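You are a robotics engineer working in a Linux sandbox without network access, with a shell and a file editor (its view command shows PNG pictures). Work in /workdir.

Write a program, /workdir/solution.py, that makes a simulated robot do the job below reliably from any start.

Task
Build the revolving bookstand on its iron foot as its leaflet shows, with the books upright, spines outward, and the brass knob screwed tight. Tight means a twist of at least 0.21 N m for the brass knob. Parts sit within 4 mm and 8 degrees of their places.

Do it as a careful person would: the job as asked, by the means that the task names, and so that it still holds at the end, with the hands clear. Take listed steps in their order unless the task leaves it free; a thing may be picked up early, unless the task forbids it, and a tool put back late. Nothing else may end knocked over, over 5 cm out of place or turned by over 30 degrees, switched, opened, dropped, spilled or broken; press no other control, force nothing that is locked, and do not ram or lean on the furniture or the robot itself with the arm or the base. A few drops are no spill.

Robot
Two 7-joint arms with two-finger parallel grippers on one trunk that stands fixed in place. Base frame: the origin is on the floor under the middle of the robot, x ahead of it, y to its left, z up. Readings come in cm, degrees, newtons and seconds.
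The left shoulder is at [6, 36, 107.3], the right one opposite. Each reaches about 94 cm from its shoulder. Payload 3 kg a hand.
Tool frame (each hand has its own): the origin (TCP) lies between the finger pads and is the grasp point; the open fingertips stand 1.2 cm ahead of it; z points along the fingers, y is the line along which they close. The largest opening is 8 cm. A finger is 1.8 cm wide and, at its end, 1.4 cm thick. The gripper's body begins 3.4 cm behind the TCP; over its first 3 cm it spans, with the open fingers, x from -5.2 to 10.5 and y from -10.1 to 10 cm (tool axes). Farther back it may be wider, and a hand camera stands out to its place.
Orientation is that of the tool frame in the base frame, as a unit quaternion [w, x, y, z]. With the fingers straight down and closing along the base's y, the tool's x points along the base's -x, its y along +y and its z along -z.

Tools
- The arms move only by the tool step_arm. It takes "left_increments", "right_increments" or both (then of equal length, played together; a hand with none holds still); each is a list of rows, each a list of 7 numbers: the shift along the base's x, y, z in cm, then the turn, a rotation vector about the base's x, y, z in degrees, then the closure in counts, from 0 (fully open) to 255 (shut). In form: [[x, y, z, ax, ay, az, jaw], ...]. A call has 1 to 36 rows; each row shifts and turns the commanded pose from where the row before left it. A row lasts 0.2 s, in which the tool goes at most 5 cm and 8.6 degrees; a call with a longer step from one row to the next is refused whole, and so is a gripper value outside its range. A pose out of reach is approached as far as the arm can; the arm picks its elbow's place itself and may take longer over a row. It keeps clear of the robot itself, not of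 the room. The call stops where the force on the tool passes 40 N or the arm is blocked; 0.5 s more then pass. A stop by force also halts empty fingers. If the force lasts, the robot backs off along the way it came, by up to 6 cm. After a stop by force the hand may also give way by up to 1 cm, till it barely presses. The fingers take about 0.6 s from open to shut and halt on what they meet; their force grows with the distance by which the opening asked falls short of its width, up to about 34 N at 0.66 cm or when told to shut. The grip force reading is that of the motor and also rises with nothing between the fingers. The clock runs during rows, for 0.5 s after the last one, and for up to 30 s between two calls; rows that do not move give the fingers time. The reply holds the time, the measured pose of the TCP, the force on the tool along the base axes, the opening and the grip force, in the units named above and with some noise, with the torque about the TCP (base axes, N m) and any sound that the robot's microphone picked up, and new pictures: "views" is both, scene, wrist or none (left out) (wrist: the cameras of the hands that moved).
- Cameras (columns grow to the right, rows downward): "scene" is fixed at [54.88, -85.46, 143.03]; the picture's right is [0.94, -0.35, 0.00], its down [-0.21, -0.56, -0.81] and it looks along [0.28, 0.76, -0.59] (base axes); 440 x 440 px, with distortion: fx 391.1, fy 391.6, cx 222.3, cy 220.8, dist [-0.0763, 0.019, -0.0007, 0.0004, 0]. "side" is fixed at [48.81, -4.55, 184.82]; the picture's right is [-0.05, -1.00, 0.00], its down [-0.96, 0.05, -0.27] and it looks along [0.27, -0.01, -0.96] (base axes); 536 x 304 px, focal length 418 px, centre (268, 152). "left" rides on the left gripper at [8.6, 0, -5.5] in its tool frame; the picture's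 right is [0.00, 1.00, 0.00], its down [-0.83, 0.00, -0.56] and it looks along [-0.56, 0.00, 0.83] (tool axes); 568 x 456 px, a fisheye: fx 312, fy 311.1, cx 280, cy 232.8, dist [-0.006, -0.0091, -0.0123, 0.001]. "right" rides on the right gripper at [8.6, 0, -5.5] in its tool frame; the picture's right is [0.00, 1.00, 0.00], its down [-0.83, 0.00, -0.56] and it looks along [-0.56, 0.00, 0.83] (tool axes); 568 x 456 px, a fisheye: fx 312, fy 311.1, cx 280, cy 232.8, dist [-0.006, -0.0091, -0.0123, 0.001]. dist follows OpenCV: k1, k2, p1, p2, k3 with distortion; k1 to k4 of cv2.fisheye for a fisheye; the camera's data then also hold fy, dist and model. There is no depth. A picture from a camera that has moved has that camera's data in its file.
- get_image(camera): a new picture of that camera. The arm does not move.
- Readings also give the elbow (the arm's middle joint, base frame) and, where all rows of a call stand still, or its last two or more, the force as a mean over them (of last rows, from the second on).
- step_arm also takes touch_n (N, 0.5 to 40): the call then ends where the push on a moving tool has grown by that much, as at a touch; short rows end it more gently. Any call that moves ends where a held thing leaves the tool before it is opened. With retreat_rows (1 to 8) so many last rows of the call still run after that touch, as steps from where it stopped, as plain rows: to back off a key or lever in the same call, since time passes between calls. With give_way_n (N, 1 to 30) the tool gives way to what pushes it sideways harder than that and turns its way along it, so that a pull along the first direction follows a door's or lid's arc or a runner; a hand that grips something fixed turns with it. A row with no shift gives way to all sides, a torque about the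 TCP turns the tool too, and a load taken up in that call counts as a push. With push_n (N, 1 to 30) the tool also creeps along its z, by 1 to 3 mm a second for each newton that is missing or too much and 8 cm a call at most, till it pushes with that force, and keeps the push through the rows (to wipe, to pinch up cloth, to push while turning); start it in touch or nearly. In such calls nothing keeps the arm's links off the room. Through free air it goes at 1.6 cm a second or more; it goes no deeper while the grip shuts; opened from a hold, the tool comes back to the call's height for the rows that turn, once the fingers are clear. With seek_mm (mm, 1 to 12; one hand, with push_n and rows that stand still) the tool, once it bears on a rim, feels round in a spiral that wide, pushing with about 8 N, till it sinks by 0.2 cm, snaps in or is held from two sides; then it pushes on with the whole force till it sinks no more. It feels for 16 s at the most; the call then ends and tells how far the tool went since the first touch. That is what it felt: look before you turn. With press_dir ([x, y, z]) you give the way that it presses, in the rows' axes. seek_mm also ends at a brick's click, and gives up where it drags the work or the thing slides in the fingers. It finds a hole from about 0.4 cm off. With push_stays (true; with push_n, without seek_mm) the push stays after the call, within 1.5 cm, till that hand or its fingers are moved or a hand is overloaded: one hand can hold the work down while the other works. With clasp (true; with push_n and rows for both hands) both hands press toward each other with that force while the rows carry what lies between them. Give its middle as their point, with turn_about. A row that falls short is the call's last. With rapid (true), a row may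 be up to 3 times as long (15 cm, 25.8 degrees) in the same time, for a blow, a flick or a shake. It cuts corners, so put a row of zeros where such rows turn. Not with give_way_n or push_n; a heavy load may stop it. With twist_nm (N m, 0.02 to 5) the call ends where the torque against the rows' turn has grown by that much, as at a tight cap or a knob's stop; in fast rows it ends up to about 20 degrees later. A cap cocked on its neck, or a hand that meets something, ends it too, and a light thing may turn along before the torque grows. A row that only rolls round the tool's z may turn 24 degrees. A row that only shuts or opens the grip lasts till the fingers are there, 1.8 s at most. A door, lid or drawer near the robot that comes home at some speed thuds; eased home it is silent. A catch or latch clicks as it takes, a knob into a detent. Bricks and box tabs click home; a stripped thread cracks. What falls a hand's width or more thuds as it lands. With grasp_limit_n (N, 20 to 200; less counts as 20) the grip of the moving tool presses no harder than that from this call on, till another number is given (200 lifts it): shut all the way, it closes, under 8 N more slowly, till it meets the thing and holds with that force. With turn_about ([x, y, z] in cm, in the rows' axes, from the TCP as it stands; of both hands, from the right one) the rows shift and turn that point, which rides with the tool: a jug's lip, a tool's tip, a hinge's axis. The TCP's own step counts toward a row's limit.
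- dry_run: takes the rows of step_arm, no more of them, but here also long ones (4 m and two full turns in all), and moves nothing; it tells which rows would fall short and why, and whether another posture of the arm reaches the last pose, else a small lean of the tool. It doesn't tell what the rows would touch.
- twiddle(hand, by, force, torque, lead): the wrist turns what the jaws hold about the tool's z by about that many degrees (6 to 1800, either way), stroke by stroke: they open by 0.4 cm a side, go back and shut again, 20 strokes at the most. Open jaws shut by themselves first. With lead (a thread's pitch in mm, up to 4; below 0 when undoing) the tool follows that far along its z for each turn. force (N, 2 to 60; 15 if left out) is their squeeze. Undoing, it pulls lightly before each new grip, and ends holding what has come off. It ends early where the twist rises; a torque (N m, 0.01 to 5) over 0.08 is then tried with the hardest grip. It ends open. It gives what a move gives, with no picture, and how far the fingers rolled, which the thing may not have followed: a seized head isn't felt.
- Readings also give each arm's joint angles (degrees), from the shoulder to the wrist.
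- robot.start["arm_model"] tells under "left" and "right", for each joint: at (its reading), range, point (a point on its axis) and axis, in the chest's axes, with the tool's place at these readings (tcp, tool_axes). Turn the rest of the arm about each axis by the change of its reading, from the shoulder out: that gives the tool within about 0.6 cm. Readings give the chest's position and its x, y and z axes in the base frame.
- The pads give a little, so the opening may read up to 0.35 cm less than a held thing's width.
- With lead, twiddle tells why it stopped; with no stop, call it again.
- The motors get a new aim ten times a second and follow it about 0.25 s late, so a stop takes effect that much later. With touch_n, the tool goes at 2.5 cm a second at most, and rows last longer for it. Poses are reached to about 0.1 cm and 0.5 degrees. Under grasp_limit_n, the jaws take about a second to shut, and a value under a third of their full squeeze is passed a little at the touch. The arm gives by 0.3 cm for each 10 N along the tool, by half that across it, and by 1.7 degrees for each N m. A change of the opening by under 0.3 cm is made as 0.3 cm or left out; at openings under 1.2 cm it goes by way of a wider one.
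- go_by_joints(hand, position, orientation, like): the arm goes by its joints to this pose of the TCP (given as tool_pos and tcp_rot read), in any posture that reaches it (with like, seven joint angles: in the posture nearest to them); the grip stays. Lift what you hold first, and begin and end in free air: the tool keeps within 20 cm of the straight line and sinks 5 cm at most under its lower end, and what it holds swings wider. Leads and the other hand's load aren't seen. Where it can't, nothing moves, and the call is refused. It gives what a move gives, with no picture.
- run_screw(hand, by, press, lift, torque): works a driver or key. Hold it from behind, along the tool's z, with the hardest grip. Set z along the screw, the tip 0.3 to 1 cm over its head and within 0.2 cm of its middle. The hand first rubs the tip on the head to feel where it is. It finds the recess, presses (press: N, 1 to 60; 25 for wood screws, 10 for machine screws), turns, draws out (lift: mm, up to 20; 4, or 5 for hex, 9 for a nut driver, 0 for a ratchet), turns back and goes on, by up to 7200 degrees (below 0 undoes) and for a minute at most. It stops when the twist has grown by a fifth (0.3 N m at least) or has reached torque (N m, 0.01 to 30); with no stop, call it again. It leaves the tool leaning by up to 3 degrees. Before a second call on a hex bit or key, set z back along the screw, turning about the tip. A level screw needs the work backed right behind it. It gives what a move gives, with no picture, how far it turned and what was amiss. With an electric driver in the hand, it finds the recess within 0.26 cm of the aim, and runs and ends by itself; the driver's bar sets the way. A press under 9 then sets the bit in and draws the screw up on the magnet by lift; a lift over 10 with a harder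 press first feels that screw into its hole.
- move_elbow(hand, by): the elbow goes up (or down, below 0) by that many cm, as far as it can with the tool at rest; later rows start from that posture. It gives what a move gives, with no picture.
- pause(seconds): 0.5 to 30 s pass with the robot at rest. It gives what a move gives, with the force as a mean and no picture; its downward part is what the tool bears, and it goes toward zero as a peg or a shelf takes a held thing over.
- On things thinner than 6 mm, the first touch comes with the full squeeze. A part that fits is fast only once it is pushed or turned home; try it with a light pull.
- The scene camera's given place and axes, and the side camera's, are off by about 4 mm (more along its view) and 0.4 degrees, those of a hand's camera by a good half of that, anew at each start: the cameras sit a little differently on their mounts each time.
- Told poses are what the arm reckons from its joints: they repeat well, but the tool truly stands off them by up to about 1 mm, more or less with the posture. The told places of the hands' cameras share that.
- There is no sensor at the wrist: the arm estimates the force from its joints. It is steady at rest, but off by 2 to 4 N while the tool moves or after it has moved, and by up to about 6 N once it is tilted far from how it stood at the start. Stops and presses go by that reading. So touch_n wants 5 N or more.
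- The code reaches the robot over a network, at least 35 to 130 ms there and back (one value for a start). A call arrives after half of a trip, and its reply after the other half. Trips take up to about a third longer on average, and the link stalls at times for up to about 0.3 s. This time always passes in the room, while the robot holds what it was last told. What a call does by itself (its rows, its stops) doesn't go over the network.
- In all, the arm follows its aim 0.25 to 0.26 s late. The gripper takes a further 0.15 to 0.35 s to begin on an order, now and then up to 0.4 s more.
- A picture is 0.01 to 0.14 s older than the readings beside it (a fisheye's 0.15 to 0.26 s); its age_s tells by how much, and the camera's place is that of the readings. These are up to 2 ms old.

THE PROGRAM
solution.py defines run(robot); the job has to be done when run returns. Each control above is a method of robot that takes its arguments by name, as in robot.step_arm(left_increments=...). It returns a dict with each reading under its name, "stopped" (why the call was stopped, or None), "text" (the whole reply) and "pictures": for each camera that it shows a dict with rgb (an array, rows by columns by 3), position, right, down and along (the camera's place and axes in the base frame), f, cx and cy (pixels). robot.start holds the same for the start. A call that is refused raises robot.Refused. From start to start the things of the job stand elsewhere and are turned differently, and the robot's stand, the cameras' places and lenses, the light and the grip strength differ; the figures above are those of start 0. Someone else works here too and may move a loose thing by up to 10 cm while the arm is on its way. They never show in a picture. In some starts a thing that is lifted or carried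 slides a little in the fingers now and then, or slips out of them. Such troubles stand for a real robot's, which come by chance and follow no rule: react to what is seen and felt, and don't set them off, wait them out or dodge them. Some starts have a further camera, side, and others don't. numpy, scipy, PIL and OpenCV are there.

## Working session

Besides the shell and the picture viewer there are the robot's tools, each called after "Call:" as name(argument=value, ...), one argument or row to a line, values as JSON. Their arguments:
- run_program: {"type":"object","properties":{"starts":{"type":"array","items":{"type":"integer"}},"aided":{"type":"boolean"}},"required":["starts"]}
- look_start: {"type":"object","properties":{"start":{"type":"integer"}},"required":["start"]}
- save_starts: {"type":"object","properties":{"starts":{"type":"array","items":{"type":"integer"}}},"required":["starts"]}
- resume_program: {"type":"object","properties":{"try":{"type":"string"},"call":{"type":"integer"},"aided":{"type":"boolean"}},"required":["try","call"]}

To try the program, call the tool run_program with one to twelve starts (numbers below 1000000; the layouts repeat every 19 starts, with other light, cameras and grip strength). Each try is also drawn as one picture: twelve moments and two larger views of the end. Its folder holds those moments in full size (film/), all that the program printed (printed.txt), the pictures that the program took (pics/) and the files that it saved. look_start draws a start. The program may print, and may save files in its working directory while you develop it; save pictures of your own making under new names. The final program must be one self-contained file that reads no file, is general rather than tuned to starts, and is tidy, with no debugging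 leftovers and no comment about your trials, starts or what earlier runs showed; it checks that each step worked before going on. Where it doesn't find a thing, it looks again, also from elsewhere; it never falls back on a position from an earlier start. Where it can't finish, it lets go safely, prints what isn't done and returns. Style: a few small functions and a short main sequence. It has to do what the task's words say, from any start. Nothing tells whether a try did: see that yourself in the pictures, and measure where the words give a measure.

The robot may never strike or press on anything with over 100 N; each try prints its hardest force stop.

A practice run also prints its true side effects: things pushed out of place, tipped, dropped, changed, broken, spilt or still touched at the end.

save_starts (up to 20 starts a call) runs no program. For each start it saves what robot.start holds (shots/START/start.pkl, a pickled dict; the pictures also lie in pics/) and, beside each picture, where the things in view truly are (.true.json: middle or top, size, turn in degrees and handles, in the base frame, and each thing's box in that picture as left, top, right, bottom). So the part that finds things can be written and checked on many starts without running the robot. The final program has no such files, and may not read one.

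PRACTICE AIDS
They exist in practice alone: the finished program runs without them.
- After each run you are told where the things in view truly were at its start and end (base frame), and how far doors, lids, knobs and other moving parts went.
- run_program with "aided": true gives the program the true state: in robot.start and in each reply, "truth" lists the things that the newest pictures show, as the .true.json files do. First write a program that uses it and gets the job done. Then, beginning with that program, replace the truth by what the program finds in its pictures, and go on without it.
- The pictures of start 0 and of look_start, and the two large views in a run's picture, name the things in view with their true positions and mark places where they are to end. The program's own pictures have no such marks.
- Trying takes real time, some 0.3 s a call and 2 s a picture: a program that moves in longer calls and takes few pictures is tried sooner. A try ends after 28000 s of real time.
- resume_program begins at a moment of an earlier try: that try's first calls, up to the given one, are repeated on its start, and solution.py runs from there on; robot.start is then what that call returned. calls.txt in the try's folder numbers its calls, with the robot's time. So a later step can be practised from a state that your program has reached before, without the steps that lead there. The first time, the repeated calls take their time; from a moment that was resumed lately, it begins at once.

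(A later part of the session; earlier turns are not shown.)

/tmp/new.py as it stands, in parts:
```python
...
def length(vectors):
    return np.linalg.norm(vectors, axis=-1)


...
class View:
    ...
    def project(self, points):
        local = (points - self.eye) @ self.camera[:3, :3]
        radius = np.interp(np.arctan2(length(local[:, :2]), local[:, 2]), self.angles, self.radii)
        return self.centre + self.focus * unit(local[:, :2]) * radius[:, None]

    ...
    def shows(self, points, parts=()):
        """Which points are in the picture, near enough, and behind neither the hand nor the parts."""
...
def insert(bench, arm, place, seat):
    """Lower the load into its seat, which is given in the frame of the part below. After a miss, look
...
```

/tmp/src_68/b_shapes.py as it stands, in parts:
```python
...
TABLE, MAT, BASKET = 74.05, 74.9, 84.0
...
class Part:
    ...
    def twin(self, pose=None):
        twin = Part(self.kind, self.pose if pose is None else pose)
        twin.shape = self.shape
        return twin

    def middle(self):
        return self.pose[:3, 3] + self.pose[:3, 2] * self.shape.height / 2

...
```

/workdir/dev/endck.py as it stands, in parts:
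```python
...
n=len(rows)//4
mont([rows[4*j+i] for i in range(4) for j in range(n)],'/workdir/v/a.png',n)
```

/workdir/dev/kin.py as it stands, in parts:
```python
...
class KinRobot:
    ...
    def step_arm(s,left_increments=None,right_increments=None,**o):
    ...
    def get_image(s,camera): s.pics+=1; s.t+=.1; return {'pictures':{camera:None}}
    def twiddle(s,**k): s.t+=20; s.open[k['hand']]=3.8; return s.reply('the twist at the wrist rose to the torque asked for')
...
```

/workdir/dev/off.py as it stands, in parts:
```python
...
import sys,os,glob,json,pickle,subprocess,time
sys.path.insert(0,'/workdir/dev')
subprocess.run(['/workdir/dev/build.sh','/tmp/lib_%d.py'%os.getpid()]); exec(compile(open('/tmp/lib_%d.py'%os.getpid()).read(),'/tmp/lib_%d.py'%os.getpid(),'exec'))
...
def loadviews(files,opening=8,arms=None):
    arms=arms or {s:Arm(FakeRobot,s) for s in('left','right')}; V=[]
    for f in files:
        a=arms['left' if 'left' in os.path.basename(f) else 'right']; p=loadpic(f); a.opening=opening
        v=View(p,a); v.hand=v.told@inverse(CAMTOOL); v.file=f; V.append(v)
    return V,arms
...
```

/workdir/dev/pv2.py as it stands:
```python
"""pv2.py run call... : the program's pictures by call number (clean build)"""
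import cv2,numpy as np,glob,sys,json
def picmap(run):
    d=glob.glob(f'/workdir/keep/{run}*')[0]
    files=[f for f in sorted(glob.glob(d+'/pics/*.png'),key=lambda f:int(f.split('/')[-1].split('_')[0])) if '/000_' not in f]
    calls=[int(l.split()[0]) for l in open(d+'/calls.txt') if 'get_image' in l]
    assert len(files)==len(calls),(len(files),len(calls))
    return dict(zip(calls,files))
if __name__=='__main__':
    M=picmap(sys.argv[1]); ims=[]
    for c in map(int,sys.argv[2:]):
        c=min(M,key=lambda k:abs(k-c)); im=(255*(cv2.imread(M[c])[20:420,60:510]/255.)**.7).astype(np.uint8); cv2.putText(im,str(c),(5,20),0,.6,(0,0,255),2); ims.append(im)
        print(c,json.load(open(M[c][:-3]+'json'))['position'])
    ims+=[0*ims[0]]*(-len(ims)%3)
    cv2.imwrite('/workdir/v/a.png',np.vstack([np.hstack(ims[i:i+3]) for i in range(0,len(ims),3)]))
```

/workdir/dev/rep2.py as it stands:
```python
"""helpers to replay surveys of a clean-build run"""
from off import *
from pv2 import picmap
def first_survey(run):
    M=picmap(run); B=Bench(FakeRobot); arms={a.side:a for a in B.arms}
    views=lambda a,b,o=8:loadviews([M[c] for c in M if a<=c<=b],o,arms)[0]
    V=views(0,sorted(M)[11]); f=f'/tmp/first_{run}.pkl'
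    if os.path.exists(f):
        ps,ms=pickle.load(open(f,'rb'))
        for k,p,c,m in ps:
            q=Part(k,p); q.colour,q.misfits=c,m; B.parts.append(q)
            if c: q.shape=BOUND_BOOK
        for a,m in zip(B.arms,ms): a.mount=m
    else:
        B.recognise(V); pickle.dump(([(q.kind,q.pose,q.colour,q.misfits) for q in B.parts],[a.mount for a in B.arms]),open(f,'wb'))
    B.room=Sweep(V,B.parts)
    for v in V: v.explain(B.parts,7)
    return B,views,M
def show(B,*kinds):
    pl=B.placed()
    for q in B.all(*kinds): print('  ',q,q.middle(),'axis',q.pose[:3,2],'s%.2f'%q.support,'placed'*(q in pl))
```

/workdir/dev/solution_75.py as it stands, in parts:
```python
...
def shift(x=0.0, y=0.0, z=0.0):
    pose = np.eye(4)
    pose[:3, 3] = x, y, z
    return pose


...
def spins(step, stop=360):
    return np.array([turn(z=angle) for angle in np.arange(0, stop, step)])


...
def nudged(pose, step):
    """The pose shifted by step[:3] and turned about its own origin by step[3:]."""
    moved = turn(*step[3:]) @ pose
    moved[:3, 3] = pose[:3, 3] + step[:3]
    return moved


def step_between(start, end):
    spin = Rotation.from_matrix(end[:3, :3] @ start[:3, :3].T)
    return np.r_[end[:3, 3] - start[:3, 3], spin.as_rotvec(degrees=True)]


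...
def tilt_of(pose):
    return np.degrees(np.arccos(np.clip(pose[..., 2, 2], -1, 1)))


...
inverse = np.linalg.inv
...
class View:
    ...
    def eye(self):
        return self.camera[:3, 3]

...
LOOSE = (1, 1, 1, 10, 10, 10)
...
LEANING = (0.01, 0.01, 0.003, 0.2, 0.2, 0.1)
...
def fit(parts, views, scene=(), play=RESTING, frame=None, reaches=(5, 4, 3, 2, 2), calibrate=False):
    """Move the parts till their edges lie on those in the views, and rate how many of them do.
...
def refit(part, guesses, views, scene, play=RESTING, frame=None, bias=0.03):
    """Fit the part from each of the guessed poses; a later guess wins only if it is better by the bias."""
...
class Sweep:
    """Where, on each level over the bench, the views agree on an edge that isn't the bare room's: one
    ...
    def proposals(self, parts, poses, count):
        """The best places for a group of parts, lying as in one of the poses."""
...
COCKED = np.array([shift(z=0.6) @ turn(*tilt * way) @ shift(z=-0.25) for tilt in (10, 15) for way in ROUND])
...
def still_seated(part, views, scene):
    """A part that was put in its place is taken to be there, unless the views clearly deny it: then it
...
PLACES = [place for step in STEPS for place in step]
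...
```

View /workdir/runs/075_start128/film.png

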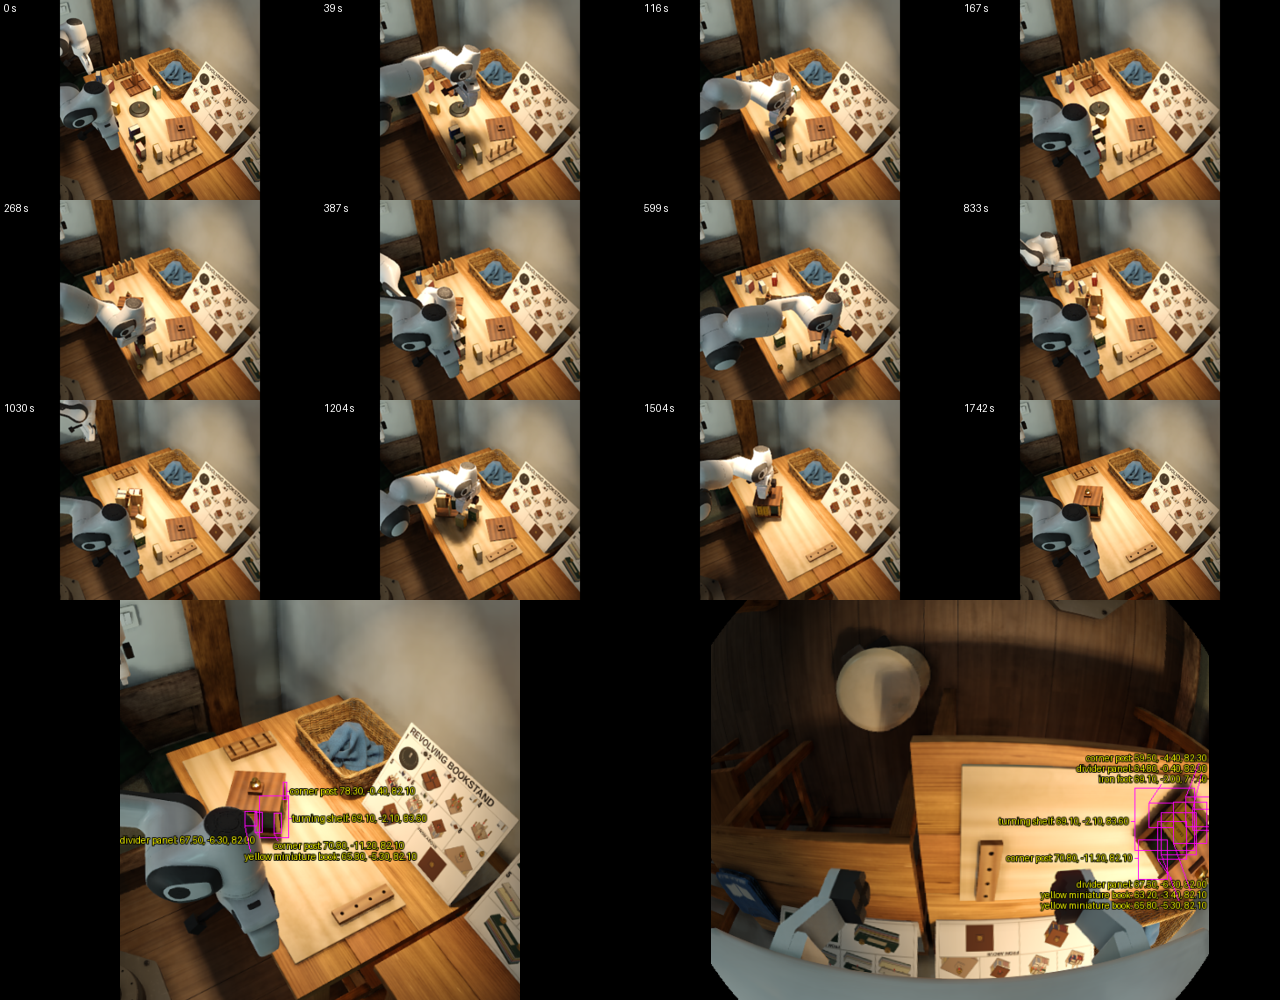

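```bash
cd /workdir; cat dev/ck.py dev/endck.py; cat > /tmp/m1.py <<'E'
import sys; sys.path.insert(0,'/workdir/dev')
from off import *
import rep2
B,views,M=rep2.first_survey('075_start128'); ims=[]
for c in [c for c in M if c>=560]:
    v=views(c,c)[0]; p=np.array([[59.8,-4,83.]])
    x,y=v.project(p)[0].astype(int)
    if v.shows(p+[[0,0,-3],[0,0,0],[0,0,3]]).sum()>1 and length(v.eye-p[0])<30:
        im=np.pad(v.rgb,((300,300),(300,300),(0,0)))[y+205:y+395,x+205:x+395]; im=(255*(im[...,::-1]/255.)**.7).astype(np.uint8).copy(); cv2.putText(im,str(c),(3,15),0,.5,(0,0,255),2); ims.append(im)
ims=ims[-42:]; ims+=[0*ims[0]]*(-len(ims)%7); cv2.imwrite('/workdir/v/a.png',np.vstack([np.hstack(ims[i:i+7]) for i in range(0,len(ims),7)]))
E
python3 /tmp/m1.py
```

```text
"""ck.py < lines: name shelfx shelfy yaw | 4 posts x y | books x y yaw ..."""
import sys,numpy as np
from fin import rot
for l in sys.stdin:
    a,p,b=l.split('|'); n,*a=a.split(); a=np.array(a,float); P=np.array(p.split(),float).reshape(-1,2); B=np.array(b.split(),float).reshape(-1,3)
    c=(a[:2]+P.sum(0))/(1+len(P)); y=a[2]; y+=np.mean([(np.degrees(np.arctan2(*(q-c)[::-1]))-y)%90-45 for q in P]); e=[]
    for x in B:
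        k=round((x[2]-90-y)/90); an=y+90*k; u,w=rot(-an)@(x[:2]-c); e.append((k%4,u-4.45,w+(1.08 if w>-2.6 else 4.2),x[2]-90-an))
    print(n,' '.join('b%d%+.2f%+.2f%+.0f'%x for x in e),'max %.2f'%max(np.hypot(x[1],x[2]) for x in e))
"""endck.py < lines: RUNDIR x y yaw_of_blue_bay ; measures the finished stand in the last survey's pictures -> v/a.png"""
from off import *
rows=[]
for l in sys.stdin:
    d,x,y,yaw=l.split(); site=shift(float(x),float(y),MAT+2)@turn(z=float(yaw)-90*COLOURS.index('blue'))
    files=sorted(glob.glob(f'/workdir/keep/{d}/pics/*.png'),key=lambda f:int(os.path.basename(f).split('_')[0]))
    files=[f for f in files if 'left' in os.path.basename(f)][-6:]+[f for f in files if 'right' in os.path.basename(f)][-6:]
    V,arms=loadviews(files)
    parts=[Part('shelf',site)]
    for p in PLACES[1:]:
        q=Part(p.kind,site@p.pose); q.colour=p.colour
        if p.kind=='book': q.shape=BOUND_BOOK
        parts.append(q)
    top=parts[-2]
    for k in range(3):
        big=[q.twin() for q in parts if q.kind in('shelf','top')]
        fit(big,V,[q for q in parts if q.kind not in('shelf','top')],reaches=(7,6,5,4,3,2,2),calibrate=True)
    m=nudged(parts[0].pose,step_between(parts[0].pose,big[0].pose)*(1,1,0,0,0,1))@inverse(parts[0].pose)
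    for q in parts: q.pose=m@q.pose
    out=[]
    for q,p in zip(parts[1:],PLACES[1:]):
        if q.kind in('book','top','knob'):
            t=q.twin(); fit([t],V,[o for o in parts if o is not q],play=RESTING if q.kind=='book' else (1,1,1,5,5,10))
            r=inverse(q.pose)@t.pose
            if q.kind=='book':
                b=Part('book',t.pose); read_book(b,V,[o for o in parts if o is not q]+[b]); f=inverse(t.pose)@b.pose
                out.append('%s%+.2f%+.2f%+.0f(%.1f%s)'%(q.colour[0],r[0,3],r[1,3],yaw_of(r),t.support,'' if f[0,0]>0 and f[2,2]>0 and COLOURS[b.misfits[0].argmin()]==q.colour else ' ??'))
            else: out.append('%s%+.2f%+.2f%+.2f t%.0f(%.1f)'%(q.kind,*r[:3,3],tilt_of(r),t.support))
    print(d,'END',' '.join(o for o in out if o[:3] in('top','kno') or '??' in o))
    allf=sorted(glob.glob(f'/workdir/keep/{d}/pics/*_[lr]*.png'),key=lambda f:int(os.path.basename(f).split('_')[0]))
    pos=np.array([json.load(open(f[:-3]+'json'))['position'] for f in allf]); ref=pos[-12:]
    for i in [i for i in range(len(allf)-12,-1,-1) if np.abs(pos[i:i+12]-ref).max()<1][1:]:
        W,_=loadviews(allf[i:i+12],arms=arms); body=[q.twin() for q in parts[:-2]]
        t=top.twin(); fit([t],W,body)
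        if t.support>.4: continue
        sh=body[0].twin(); refit(sh,[sh.pose@turn(z=a) for a in(0,-3,3,-6,6,-10,10)],W,body[1:]); m=nudged(body[0].pose,step_between(body[0].pose,sh.pose)*(1,1,0,0,0,1))@inverse(body[0].pose); out=[]
        for q in body: q.pose=m@q.pose
        for q,p in zip(body,PLACES):
            if q.kind=='book':
                t=q.twin(); refit(t,[shift(*.12*o)@q.pose for o in SPIRAL[:7]],W,[o for o in body if o is not q]); r=inverse(q.pose)@t.pose
                out.append('%s%+.2f%+.2f%+.0f(%.1f)'%(p.colour[0],r[0,3],r[1,3],yaw_of(r),t.support))
        print('    before top, shelf %.1f:'%sh.support,*out); break
    for bay in QUARTERS:
        n=(parts[0].pose@bay)[:3,0]; c=carry_points(parts[0].pose@bay,np.array([[7,0,6.]]))[0]
        ok=[v for v in V if ((np.abs(v.project(c[None])[0]-(284,228))<(250,200)).all())]
        v=max(ok,key=lambda v:unit(v.eye-c)@n)
        uv=v.project(carry_points(parts[0].pose,np.array([[a,b,z] for a in(-7.5,7.5) for b in(-7.5,7.5) for z in(0,11)]+[[0,0,15]],float)))
        c=(uv.min(0)+uv.max(0))/2; k=300/((uv.max(0)-uv.min(0)).max()+6)
        im=cv2.warpAffine((255*(v.rgb[:,:,::-1]/255.)**.6).astype(np.uint8),np.array([[k,0,150-k*c[0]],[0,k,150-k*c[1]]]),(300,300),flags=cv2.INTER_CUBIC)
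        cv2.putText(im,d[-3:],(4,16),0,.55,(0,255,255),1); rows.append(im)
n=len(rows)//4
mont([rows[4*j+i] for i in range(4) for j in range(n)],'/workdir/v/a.png',n)
```

View /workdir/v/a.png

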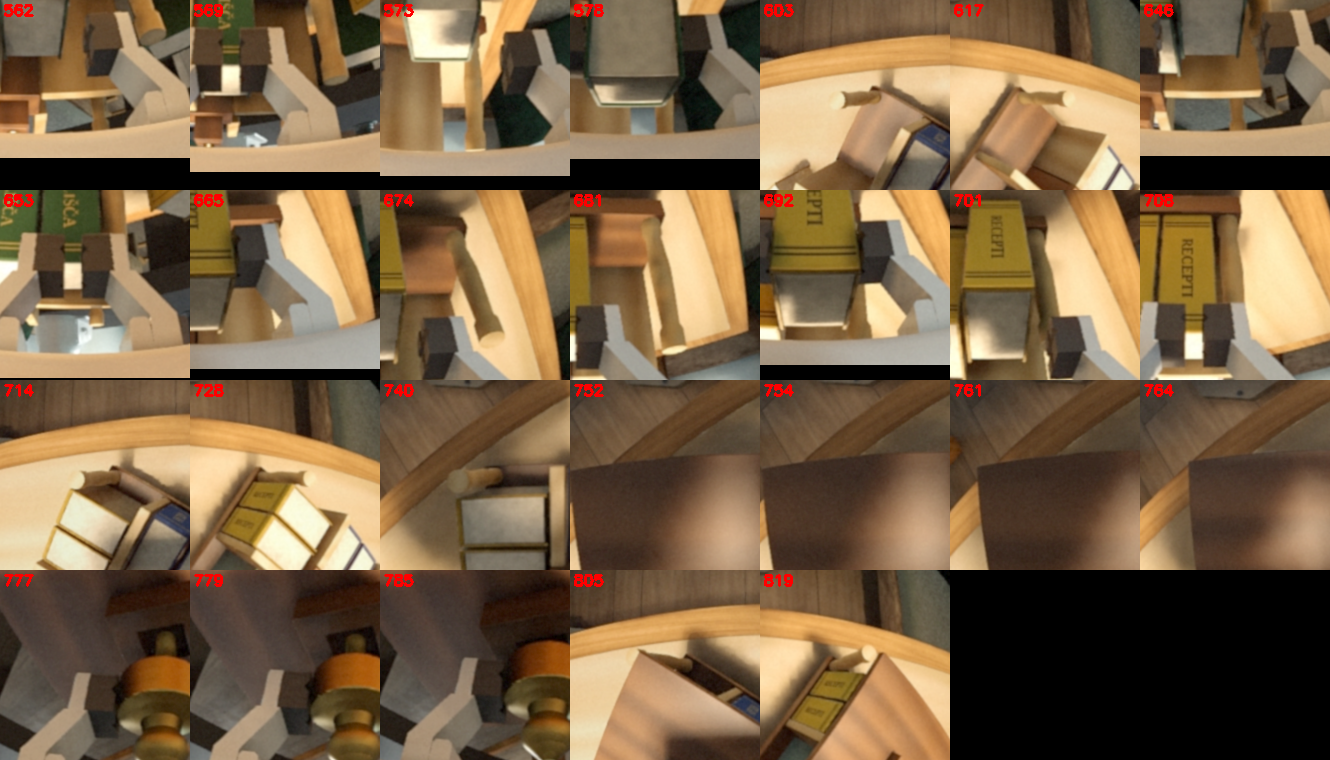

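```bash
cd /workdir; cat > solution.py <<'F'
def run(robot):
    def show():
        T = robot.get_image(camera="scene").get("truth") or []
        print([(t["name"].split()[1][:2], t["centre"], t.get("turn_deg", "")) for t in T if "post" in t["name"] or "shelf" in t["name"]])
    show()
    for _ in range(3):
        r = robot.twiddle(hand="right", by=1080, lead=1.25, torque=0.28)
        print(r["stopped"], r["right_tool_pos"], r["left_tool_pos"])
        show()
F
python3 dev/pv2.py 075_start128 754 761 768 770 773 785; ls keep/075_start128/pics | tail -32 | head -8; ls keep/075_start128/film
```

```text
754 [63.34, 1.82, 100.55]
761 [63.44, 1.71, 96.81]
768 [49.09, -41.29, 85.08]
771 [49.03, -41.24, 81.6]
773 [48.98, -41.2, 83.69]
785 [75.45, 3.81, 96.41]
831_right.json
831_right.png
835_right.json
835_right.png
837_right.json
837_right.png
843_right.json
843_right.png
00_0s.png
01_39s.png
02_116s.png
03_167s.png
04_268s.png
05_387s.png
06_599s.png
07_833s.png
08_1030s.png
09_1204s.png
10_1504s.png
11_1742s.png
```

View /workdir/v/a.png

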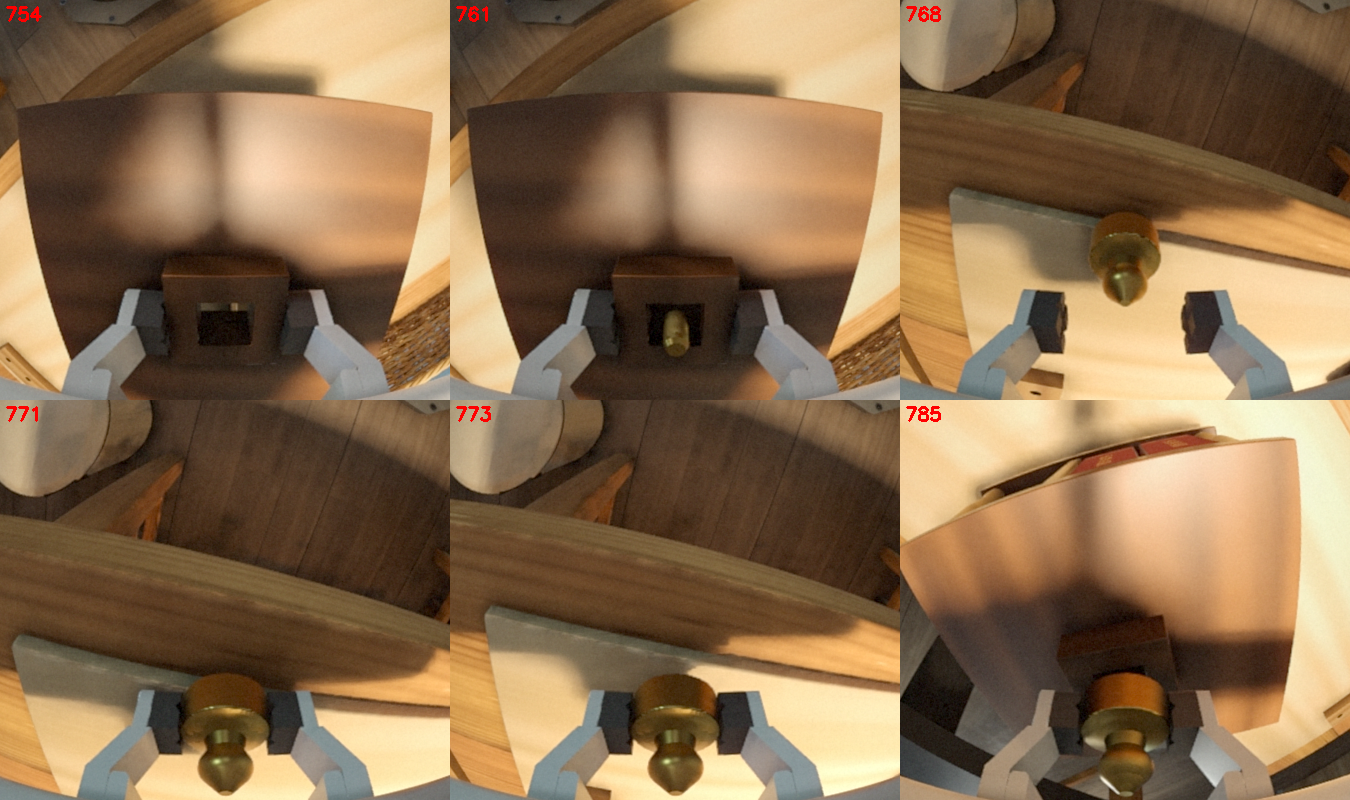

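Call:
resume_program(
  try="075_start128",
  call=791,
  aided=true,
)

```text
start 128: the program ran to its end; ended at 1685 s after 7 calls; force stops 0; side effects: case top is still touched; picture: runs/076_start128/film.png
truly, at the start (base frame, cm): iron foot middle [74.0, -4.6, 77.4], turned 165.0 degrees; turning shelf middle [81.0, 15.0, 81.6], turned -88.0 degrees; divider panel middle [73.5, 29.5, 79.8], turned -90.0 degrees; divider panel middle [77.8, 29.5, 79.8], turned -90.0 degrees; divider panel middle [82.1, 29.5, 79.8], turned -90.0 degrees; divider panel middle [86.4, 29.5, 79.8], turned -90.0 degrees; corner post middle [73.5, -42.0, 80.1], turned -90.0 degrees; corner post middle [77.8, -42.0, 80.1], turned -90.0 degrees; corner post middle [82.1, -42.0, 80.1], turned -90.0 degrees; corner post middle [86.4, -42.0, 80.1], turned -90.0 degrees; red miniature book middle [65.0, 18.9, 78.7], turned 122.0 degrees; red miniature book middle [61.3, -32.4, 78.7], turned -177.0 degrees; blue miniature book middle [63.5, -20.5, 78.7], turned -90.0 degrees; blue miniature book middle [61.9, 30.3, 78.7], turned -22.0 degrees; yellow miniature book middle [60.7, 0.5, 78.7], turned 36.0 degrees; yellow miniature book middle [68.1, -37.5, 78.7], turned 173.0 degrees
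truly, at the end (base frame, cm): iron foot middle [69.1, -2.0, 77.4], turned -62.0 degrees; turning shelf middle [69.0, -2.0, 83.6], turned -34.0 degrees; divider panel middle [64.7, -0.4, 82.0], turned 146.0 degrees; divider panel middle [73.3, -3.6, 82.0], turned -34.0 degrees; divider panel middle [67.5, -6.3, 82.0], turned -124.0 degrees; divider panel middle [70.6, 2.3, 82.0], turned 56.0 degrees; corner post middle [70.7, -11.2, 82.1], turned -48.0 degrees; corner post middle [59.9, -3.8, 82.1], turned 163.0 degrees; corner post middle [67.3, 7.1, 82.1], turned 71.0 degrees; corner post middle [78.2, -0.3, 82.1], turned -154.0 degrees; red miniature book middle [72.3, 1.1, 82.1], turned 146.0 degrees; red miniature book middle [75.1, -0.7, 82.1], turned 146.0 degrees; blue miniature book middle [67.9, 4.0, 82.1], turned -125.0 degrees; blue miniature book middle [66.0, 1.3, 82.1], turned -125.0 degrees; yellow miniature book middle [63.1, -3.4, 82.1], turned -34.0 degrees; yellow miniature book middle [65.8, -5.2, 82.1], turned -34.0 degrees
[('sh', [69.1, -1.9, 83.6], ''), ('po', [71.1, -11.0, 82.1], ''), ('po', [60.0, -4.0, 82.1], ''), ('po', [67.1, 7.2, 82.1], ''), ('po', [78.2, 0.1, 82.1], '')]
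None [69.11, -1.88, 90.76] [64.08, 10.11, 87.47]
[('sh', [69.1, -1.9, 83.6], ''), ('po', [71.1, -11.0, 82.1], ''), ('po', [60.0, -3.9, 82.1], ''), ('po', [67.1, 7.2, 82.1], ''), ('po', [78.2, 0.1, 82.1], '')]
None [69.12, -1.93, 90.63] [64.08, 10.11, 87.47]
[('sh', [69.1, -1.9, 83.6], ''), ('po', [71.1, -11.0, 82.1], ''), ('po', [60.0, -3.9, 82.1], ''), ('po', [67.1, 7.2, 82.1], ''), ('po', [78.2, 0.1, 82.1], '')]
the twist at the wrist rose to the torque asked for [69.11, -1.91, 90.66] [64.09, 10.14, 87.48]
[('sh', [69.0, -2.0, 83.6], ''), ('po', [70.7, -11.2, 82.1], ''), ('po', [59.9, -3.8, 82.1], ''), ('po', [67.3, 7.1, 82.1], ''), ('po', [78.2, -0.3, 82.1], '')]
```

```bash
cd /workdir; cat > solution.py <<'F'
import numpy as np
from scipy.spatial.transform import Rotation
def run(robot):
    def show(tag):
        T = robot.get_image(camera="scene").get("truth") or []
        print(tag, [t["centre"] for t in T if "post" in t["name"] or "shelf" in t["name"]])
    for _ in range(3):
        r = robot.twiddle(hand="right", by=1080, lead=1.25, torque=0.28)
    print(r["text"][-900:])
    show("tight")
    jaw = round(255 * (1 - (r["right_opening"] + 1.3) / 8))
    robot.step_arm(right_increments=[[0] * 6 + [jaw]] * 2); show("open")
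    robot.step_arm(right_increments=[[0, 0, 3.5 / 3, 0, 0, 0, jaw]] * 3 + [[0] * 6 + [jaw]]); show("up")
    z = Rotation.from_quat(np.roll(r["left_tcp_rot"], -1)).as_matrix()[:, 2]
    robot.step_arm(left_increments=[[*map(float, -z), 0, 0, 0, 0]] * 10 + [[0] * 7]); show("helper")
F
```

```text
(no output)
```

Call:
resume_program(
  try="075_start128",
  call=791,
  aided=true,
)

```text
start 128: the program ran to its end; ended at 1680 s after 10 calls; force stops 0; side effects: none; picture: runs/077_start128/film.png
truly, at the start (base frame, cm): iron foot middle [74.0, -4.6, 77.4], turned 165.0 degrees; turning shelf middle [81.0, 15.0, 81.6], turned -88.0 degrees; divider panel middle [73.5, 29.5, 79.8], turned -90.0 degrees; divider panel middle [77.8, 29.5, 79.8], turned -90.0 degrees; divider panel middle [82.1, 29.5, 79.8], turned -90.0 degrees; divider panel middle [86.4, 29.5, 79.8], turned -90.0 degrees; corner post middle [73.5, -42.0, 80.1], turned -90.0 degrees; corner post middle [77.8, -42.0, 80.1], turned -90.0 degrees; corner post middle [82.1, -42.0, 80.1], turned -90.0 degrees; corner post middle [86.4, -42.0, 80.1], turned -90.0 degrees; red miniature book middle [65.0, 18.9, 78.7], turned 122.0 degrees; red miniature book middle [61.3, -32.4, 78.7], turned -177.0 degrees; blue miniature book middle [63.5, -20.5, 78.7], turned -90.0 degrees; blue miniature book middle [61.9, 30.3, 78.7], turned -22.0 degrees; yellow miniature book middle [60.7, 0.5, 78.7], turned 36.0 degrees; yellow miniature book middle [68.1, -37.5, 78.7], turned 173.0 degrees
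truly, at the end (base frame, cm): iron foot middle [69.1, -2.0, 77.4], turned -62.0 degrees; turning shelf middle [69.1, -2.1, 83.6], turned -35.0 degrees; divider panel middle [64.8, -0.4, 82.0], turned 145.0 degrees; divider panel middle [67.5, -6.3, 82.0], turned -124.0 degrees; divider panel middle [70.7, 2.2, 82.0], turned 56.0 degrees; corner post middle [70.7, -11.2, 82.1], turned -49.0 degrees; corner post middle [59.9, -3.7, 82.1], turned 162.0 degrees; corner post middle [67.5, 7.1, 82.1], turned 71.0 degrees; corner post middle [78.3, -0.4, 82.1], turned -154.0 degrees; red miniature book middle [72.4, 1.0, 82.1], turned 145.0 degrees; red miniature book middle [75.2, -0.8, 82.1], turned 145.0 degrees; blue miniature book middle [68.0, 4.0, 82.1], turned -125.0 degrees; blue miniature book middle [66.1, 1.3, 82.1], turned -125.0 degrees; yellow miniature book middle [63.2, -3.4, 82.1], turned -34.0 degrees; yellow miniature book middle [65.8, -5.2, 82.1], turned -34.0 degrees; green miniature book middle [72.2, -5.4, 82.1], turned 56.0 degrees
time: 1674.2
left_tool_pos: [64.11, 10.17, 87.5]
left_tcp_rot: [0.24, 0.719, 0.58, -0.298]
left_ft_force: [1.4, 2.2, -1.0]
left_mean force: [1.37, 2.26, -1.08]
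left_ft_torque: [-0.28, -0.04, 0.15]
left_opening: 8.0
left_gripper_force: 0.3
left_joint angles: [0.2, 33.4, 16.3, 107.3, 49.3, 51.0, -124.2]
left_elbow: [30.01, 33.59, 129.31]
right_tool_pos: [69.09, -2.1, 90.56]
right_tcp_rot: [-0.004, -0.29, 0.957, -0.001]
right_ft_force: [-0.7, -0.9, -1.7]
right_mean force: [-0.76, -0.93, -1.63]
right_ft_torque: [0.07, -0.1, -0.04]
right_opening: 4.56
right_gripper_force: 0.0
right_joint angles: [20.7, 40.5, 9.7, 84.2, -7.5, 56.4, -1.4]
right_elbow: [30.52, -25.29, 126.1]
chest position: [-0.01, -0.01, 107.29]
chest axes: [[1.0, 0.0, 0.0], [0.0, 1.0, 0.0], [0.0, 0.0, 1.0]]
fingers rolled: 116.0
strokes: 3
stopped: the twist at the wrist rose to the torque asked for
tight [[69.1, -2.1, 83.6], [70.7, -11.2, 82.1], [59.9, -3.7, 82.1], [67.5, 7.1, 82.1], [78.3, -0.4, 82.1]]
open [[69.1, -2.1, 83.6], [70.7, -11.2, 82.1], [59.9, -3.7, 82.1], [67.5, 7.1, 82.1], [78.3, -0.4, 82.1]]
up [[69.1, -2.1, 83.6], [70.7, -11.2, 82.1], [59.9, -3.7, 82.1], [67.5, 7.1, 82.1], [78.3, -0.4, 82.1]]
helper [[69.1, -2.1, 83.6], [70.7, -11.2, 82.1], [59.9, -3.7, 82.1], [67.5, 7.1, 82.1], [78.3, -0.4, 82.1]]
```

```bash
cd /workdir; cp dev/solution_75.py solution.py
grep -n -A12 "^def hand_boxes" src/b_shapes.py | cut -c1-150; grep -n '"top":\|"post":\|"shelf":' -A1 src/b_shapes.py | cut -c1-170; grep -n -A4 "^def hand_pose" src/*.py
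cat > /tmp/m2.py <<'E'
import sys; sys.path.insert(0,'/workdir/dev')
from off import *
def scene(d):
    files=sorted(glob.glob(f'/workdir/keep/{d}/pics/*.png'),key=lambda f:int(os.path.basename(f).split('_')[0]))
    files=[f for f in files if 'left' in os.path.basename(f)][-6:]+[f for f in files if 'right' in os.path.basename(f)][-6:]
    V,arms=loadviews(files); top=Part('top',np.eye(4))
    refit(top,Sweep(V,[]).proposals([top],shift(z=MAT+12)@spins(3,90),3),V,[]); site=top.pose@shift(z=-10)
    parts=[Part('shelf',site)]+[Part(p.kind,site@p.pose) for p in PLACES[1:]]
    for k in range(3):
        big=[q.twin() for q in parts if q.kind in('shelf','top')]
        fit(big,V,[q for q in parts if q.kind not in('shelf','top')],reaches=(7,6,5,4,3,2,2),calibrate=True)
    m=nudged(top.pose,step_between(top.pose,big[1].pose)*(1,1,0,0,0,1))@inverse(top.pose)
    for q in parts: q.pose=m@q.pose
    return V,parts,arms
if __name__=='__main__':
  for d in sys.argv[1:]:
    V,parts,_=scene(d); out=[]
    for q in parts:
        if q.kind=='post':
            O=[o for o in parts if o is not q]; s=q.twin(); fit([s],V,O,LEANING); c=q.twin(); refit(c,q.pose@COCKED,V,O,LOOSE,bias=0); t=q.twin(); still_seated(t,V,O)
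            out.append('%.2f/%.0f c%.2f/%.0f t%.0f%s'%(s.support,s.seen,c.support,c.seen,tilt_of(c.pose),' COCKED %s'%t.middle().round(1) if t.pose is not q.pose else ''))
    print(d[-3:],' | '.join(out),flush=True)
E
(OMP_NUM_THREADS=1 python3 /tmp/m2.py 075_start{128,127,129,130,131} 069_start{122,123} > /tmp/o1 2>&1 &  OMP_NUM_THREADS=1 python3 /tmp/m2.py 068_start{117,118,119,120,121} 069_start{124,125} > /tmp/o2 2>&1; wait); cat /tmp/o1 /tmp/o2 | cut -c1-200
```

```text
122:def hand_boxes(opening):
123-    """The hand as boxes (middle, half size) in its tool frame."""
124-    boxes = [[(0, 0, -7), (2.1, 10.3, 3.6)], [(-3.7, 0, -6.7), (1.6, 2, 2.1)], [(8.95, 0, -6.9), (1.75, 1.3, 1.95)],
125-             [(0, 0, -12.2), (3.2, 8.9, 3.6)], [(0, 0, -15), (4.6, 4.6, 4.7)]]
126-    finger = (0.75, 0.2, (0.9, 0.75, 1.02)), (1.4, -1.4, (1, 0.8, 0.6)), (1.75, -2.7, (1.1, 0.95, 0.7))
127-    for side in (1, -1):
128-        for out, z, half in finger:
129-            boxes.append([(0, side * (opening / 2 + out), z), half])
130-    return np.array(boxes)
131-
132-
133-class Part:
134-    def __init__(self, kind, pose):
104:    "shelf": Shape(90, [(SQUARE, [(7.48, 0), (7.48, 1.38), (1.48, 1.38), (1.48, 10), (0.88, 10), (0.88, 11.75),
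105-                                  (0.74, 12)]),
--
107:    "top": Shape(90, [(SQUARE, [(7.48, 0), (7.48, 0.78), (1.98, 0.78), (1.98, 2.16)])], rim(SQUARE * 0.95, 2.16)),
108-    "foot": Shape(0, [(ROUND, [(6.18, 0), (6.18, 0.5), (4.53, 1.75), (4.53, 2), (0.58, 2), (0.58, 4.85),
--
115:    "post": Shape(0, [(ROUND, [(0.3, 0), (0.39, 0.1), (0.39, 0.9), (0.64, 0.9), (0.64, 1.8), (0.51, 2.1), (0.62, 4.6),
116-                               (0.52, 8.15), (0.64, 8.45), (0.64, 9.4)])]),
src/a_base.py:99:def hand_pose(x, y, z, yaw=0.0, pitch=0.0):
src/a_base.py-100-    """Fingers down and the camera looking towards yaw; pitch leans the fingertips that way too."""
src/a_base.py-101-    return shift(x, y, z) @ turn(z=yaw) @ turn(y=-pitch) @ FINGERS_DOWN
128 0.52/123 c0.39/106 t11 | 0.67/77 c0.75/73 t1 | 0.30/69 c0.67/101 t11 COCKED [59.5 -4.4 82.3] | 0.66/124 c0.58/108 t2
127 0.54/123 c0.38/128 t9 | 0.68/78 c0.71/72 t2 | 0.47/57 c0.49/62 t3 | 0.60/127 c0.54/101 t7
129 0.43/133 c0.36/125 t8 | 0.42/84 c0.60/83 t1 | 0.44/62 c0.62/67 t3 | 0.60/127 c0.66/119 t1
130 0.57/126 c0.44/135 t6 | 0.65/75 c0.68/68 t1 | 0.51/62 c0.47/64 t6 | 0.71/127 c0.61/87 t12
131 0.43/131 c0.36/148 t4 | 0.52/78 c0.52/60 t10 | 0.53/59 c0.52/65 t5 | 0.61/128 c0.69/111 t2
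122 0.50/132 c0.39/143 t6 | 0.48/76 c0.63/66 t2 | 0.48/67 c0.61/71 t1 | 0.55/127 c0.59/95 t9
123 0.44/131 c0.47/148 t3 | 0.50/83 c0.53/54 t14 | 0.47/64 c0.46/71 t7 | 0.41/124 c0.60/112 t4
117 0.31/127 c0.37/131 t4 | 0.31/71 c0.59/79 t1 | 0.33/64 c0.45/69 t3 | 0.39/124 c0.43/122 t7
118 0.37/137 c0.39/124 t4 | 0.35/89 c0.65/69 t3 | 0.43/65 c0.52/60 t5 | 0.35/133 c0.43/117 t9
119 0.39/129 c0.38/111 t9 | 0.36/74 c0.74/71 t1 | 0.45/64 c0.55/71 t4 | 0.38/128 c0.58/104 t6
120 0.53/122 c0.43/124 t8 | 0.63/83 c0.60/79 t2 | 0.39/57 c0.47/61 t5 | 0.56/127 c0.63/109 t6
121 0.47/122 c0.36/127 t6 | 0.58/83 c0.66/72 t3 | 0.44/70 c0.53/68 t4 | 0.56/125 c0.59/113 t2
124 0.54/129 c0.48/140 t3 | 0.70/75 c0.73/68 t1 | 0.51/73 c0.52/81 t5 | 0.57/131 c0.63/113 t3
125 0.46/124 c0.36/137 t7 | 0.65/72 c0.60/62 t2 | 0.50/61 c0.52/65 t4 | 0.67/127 c0.58/102 t4
```

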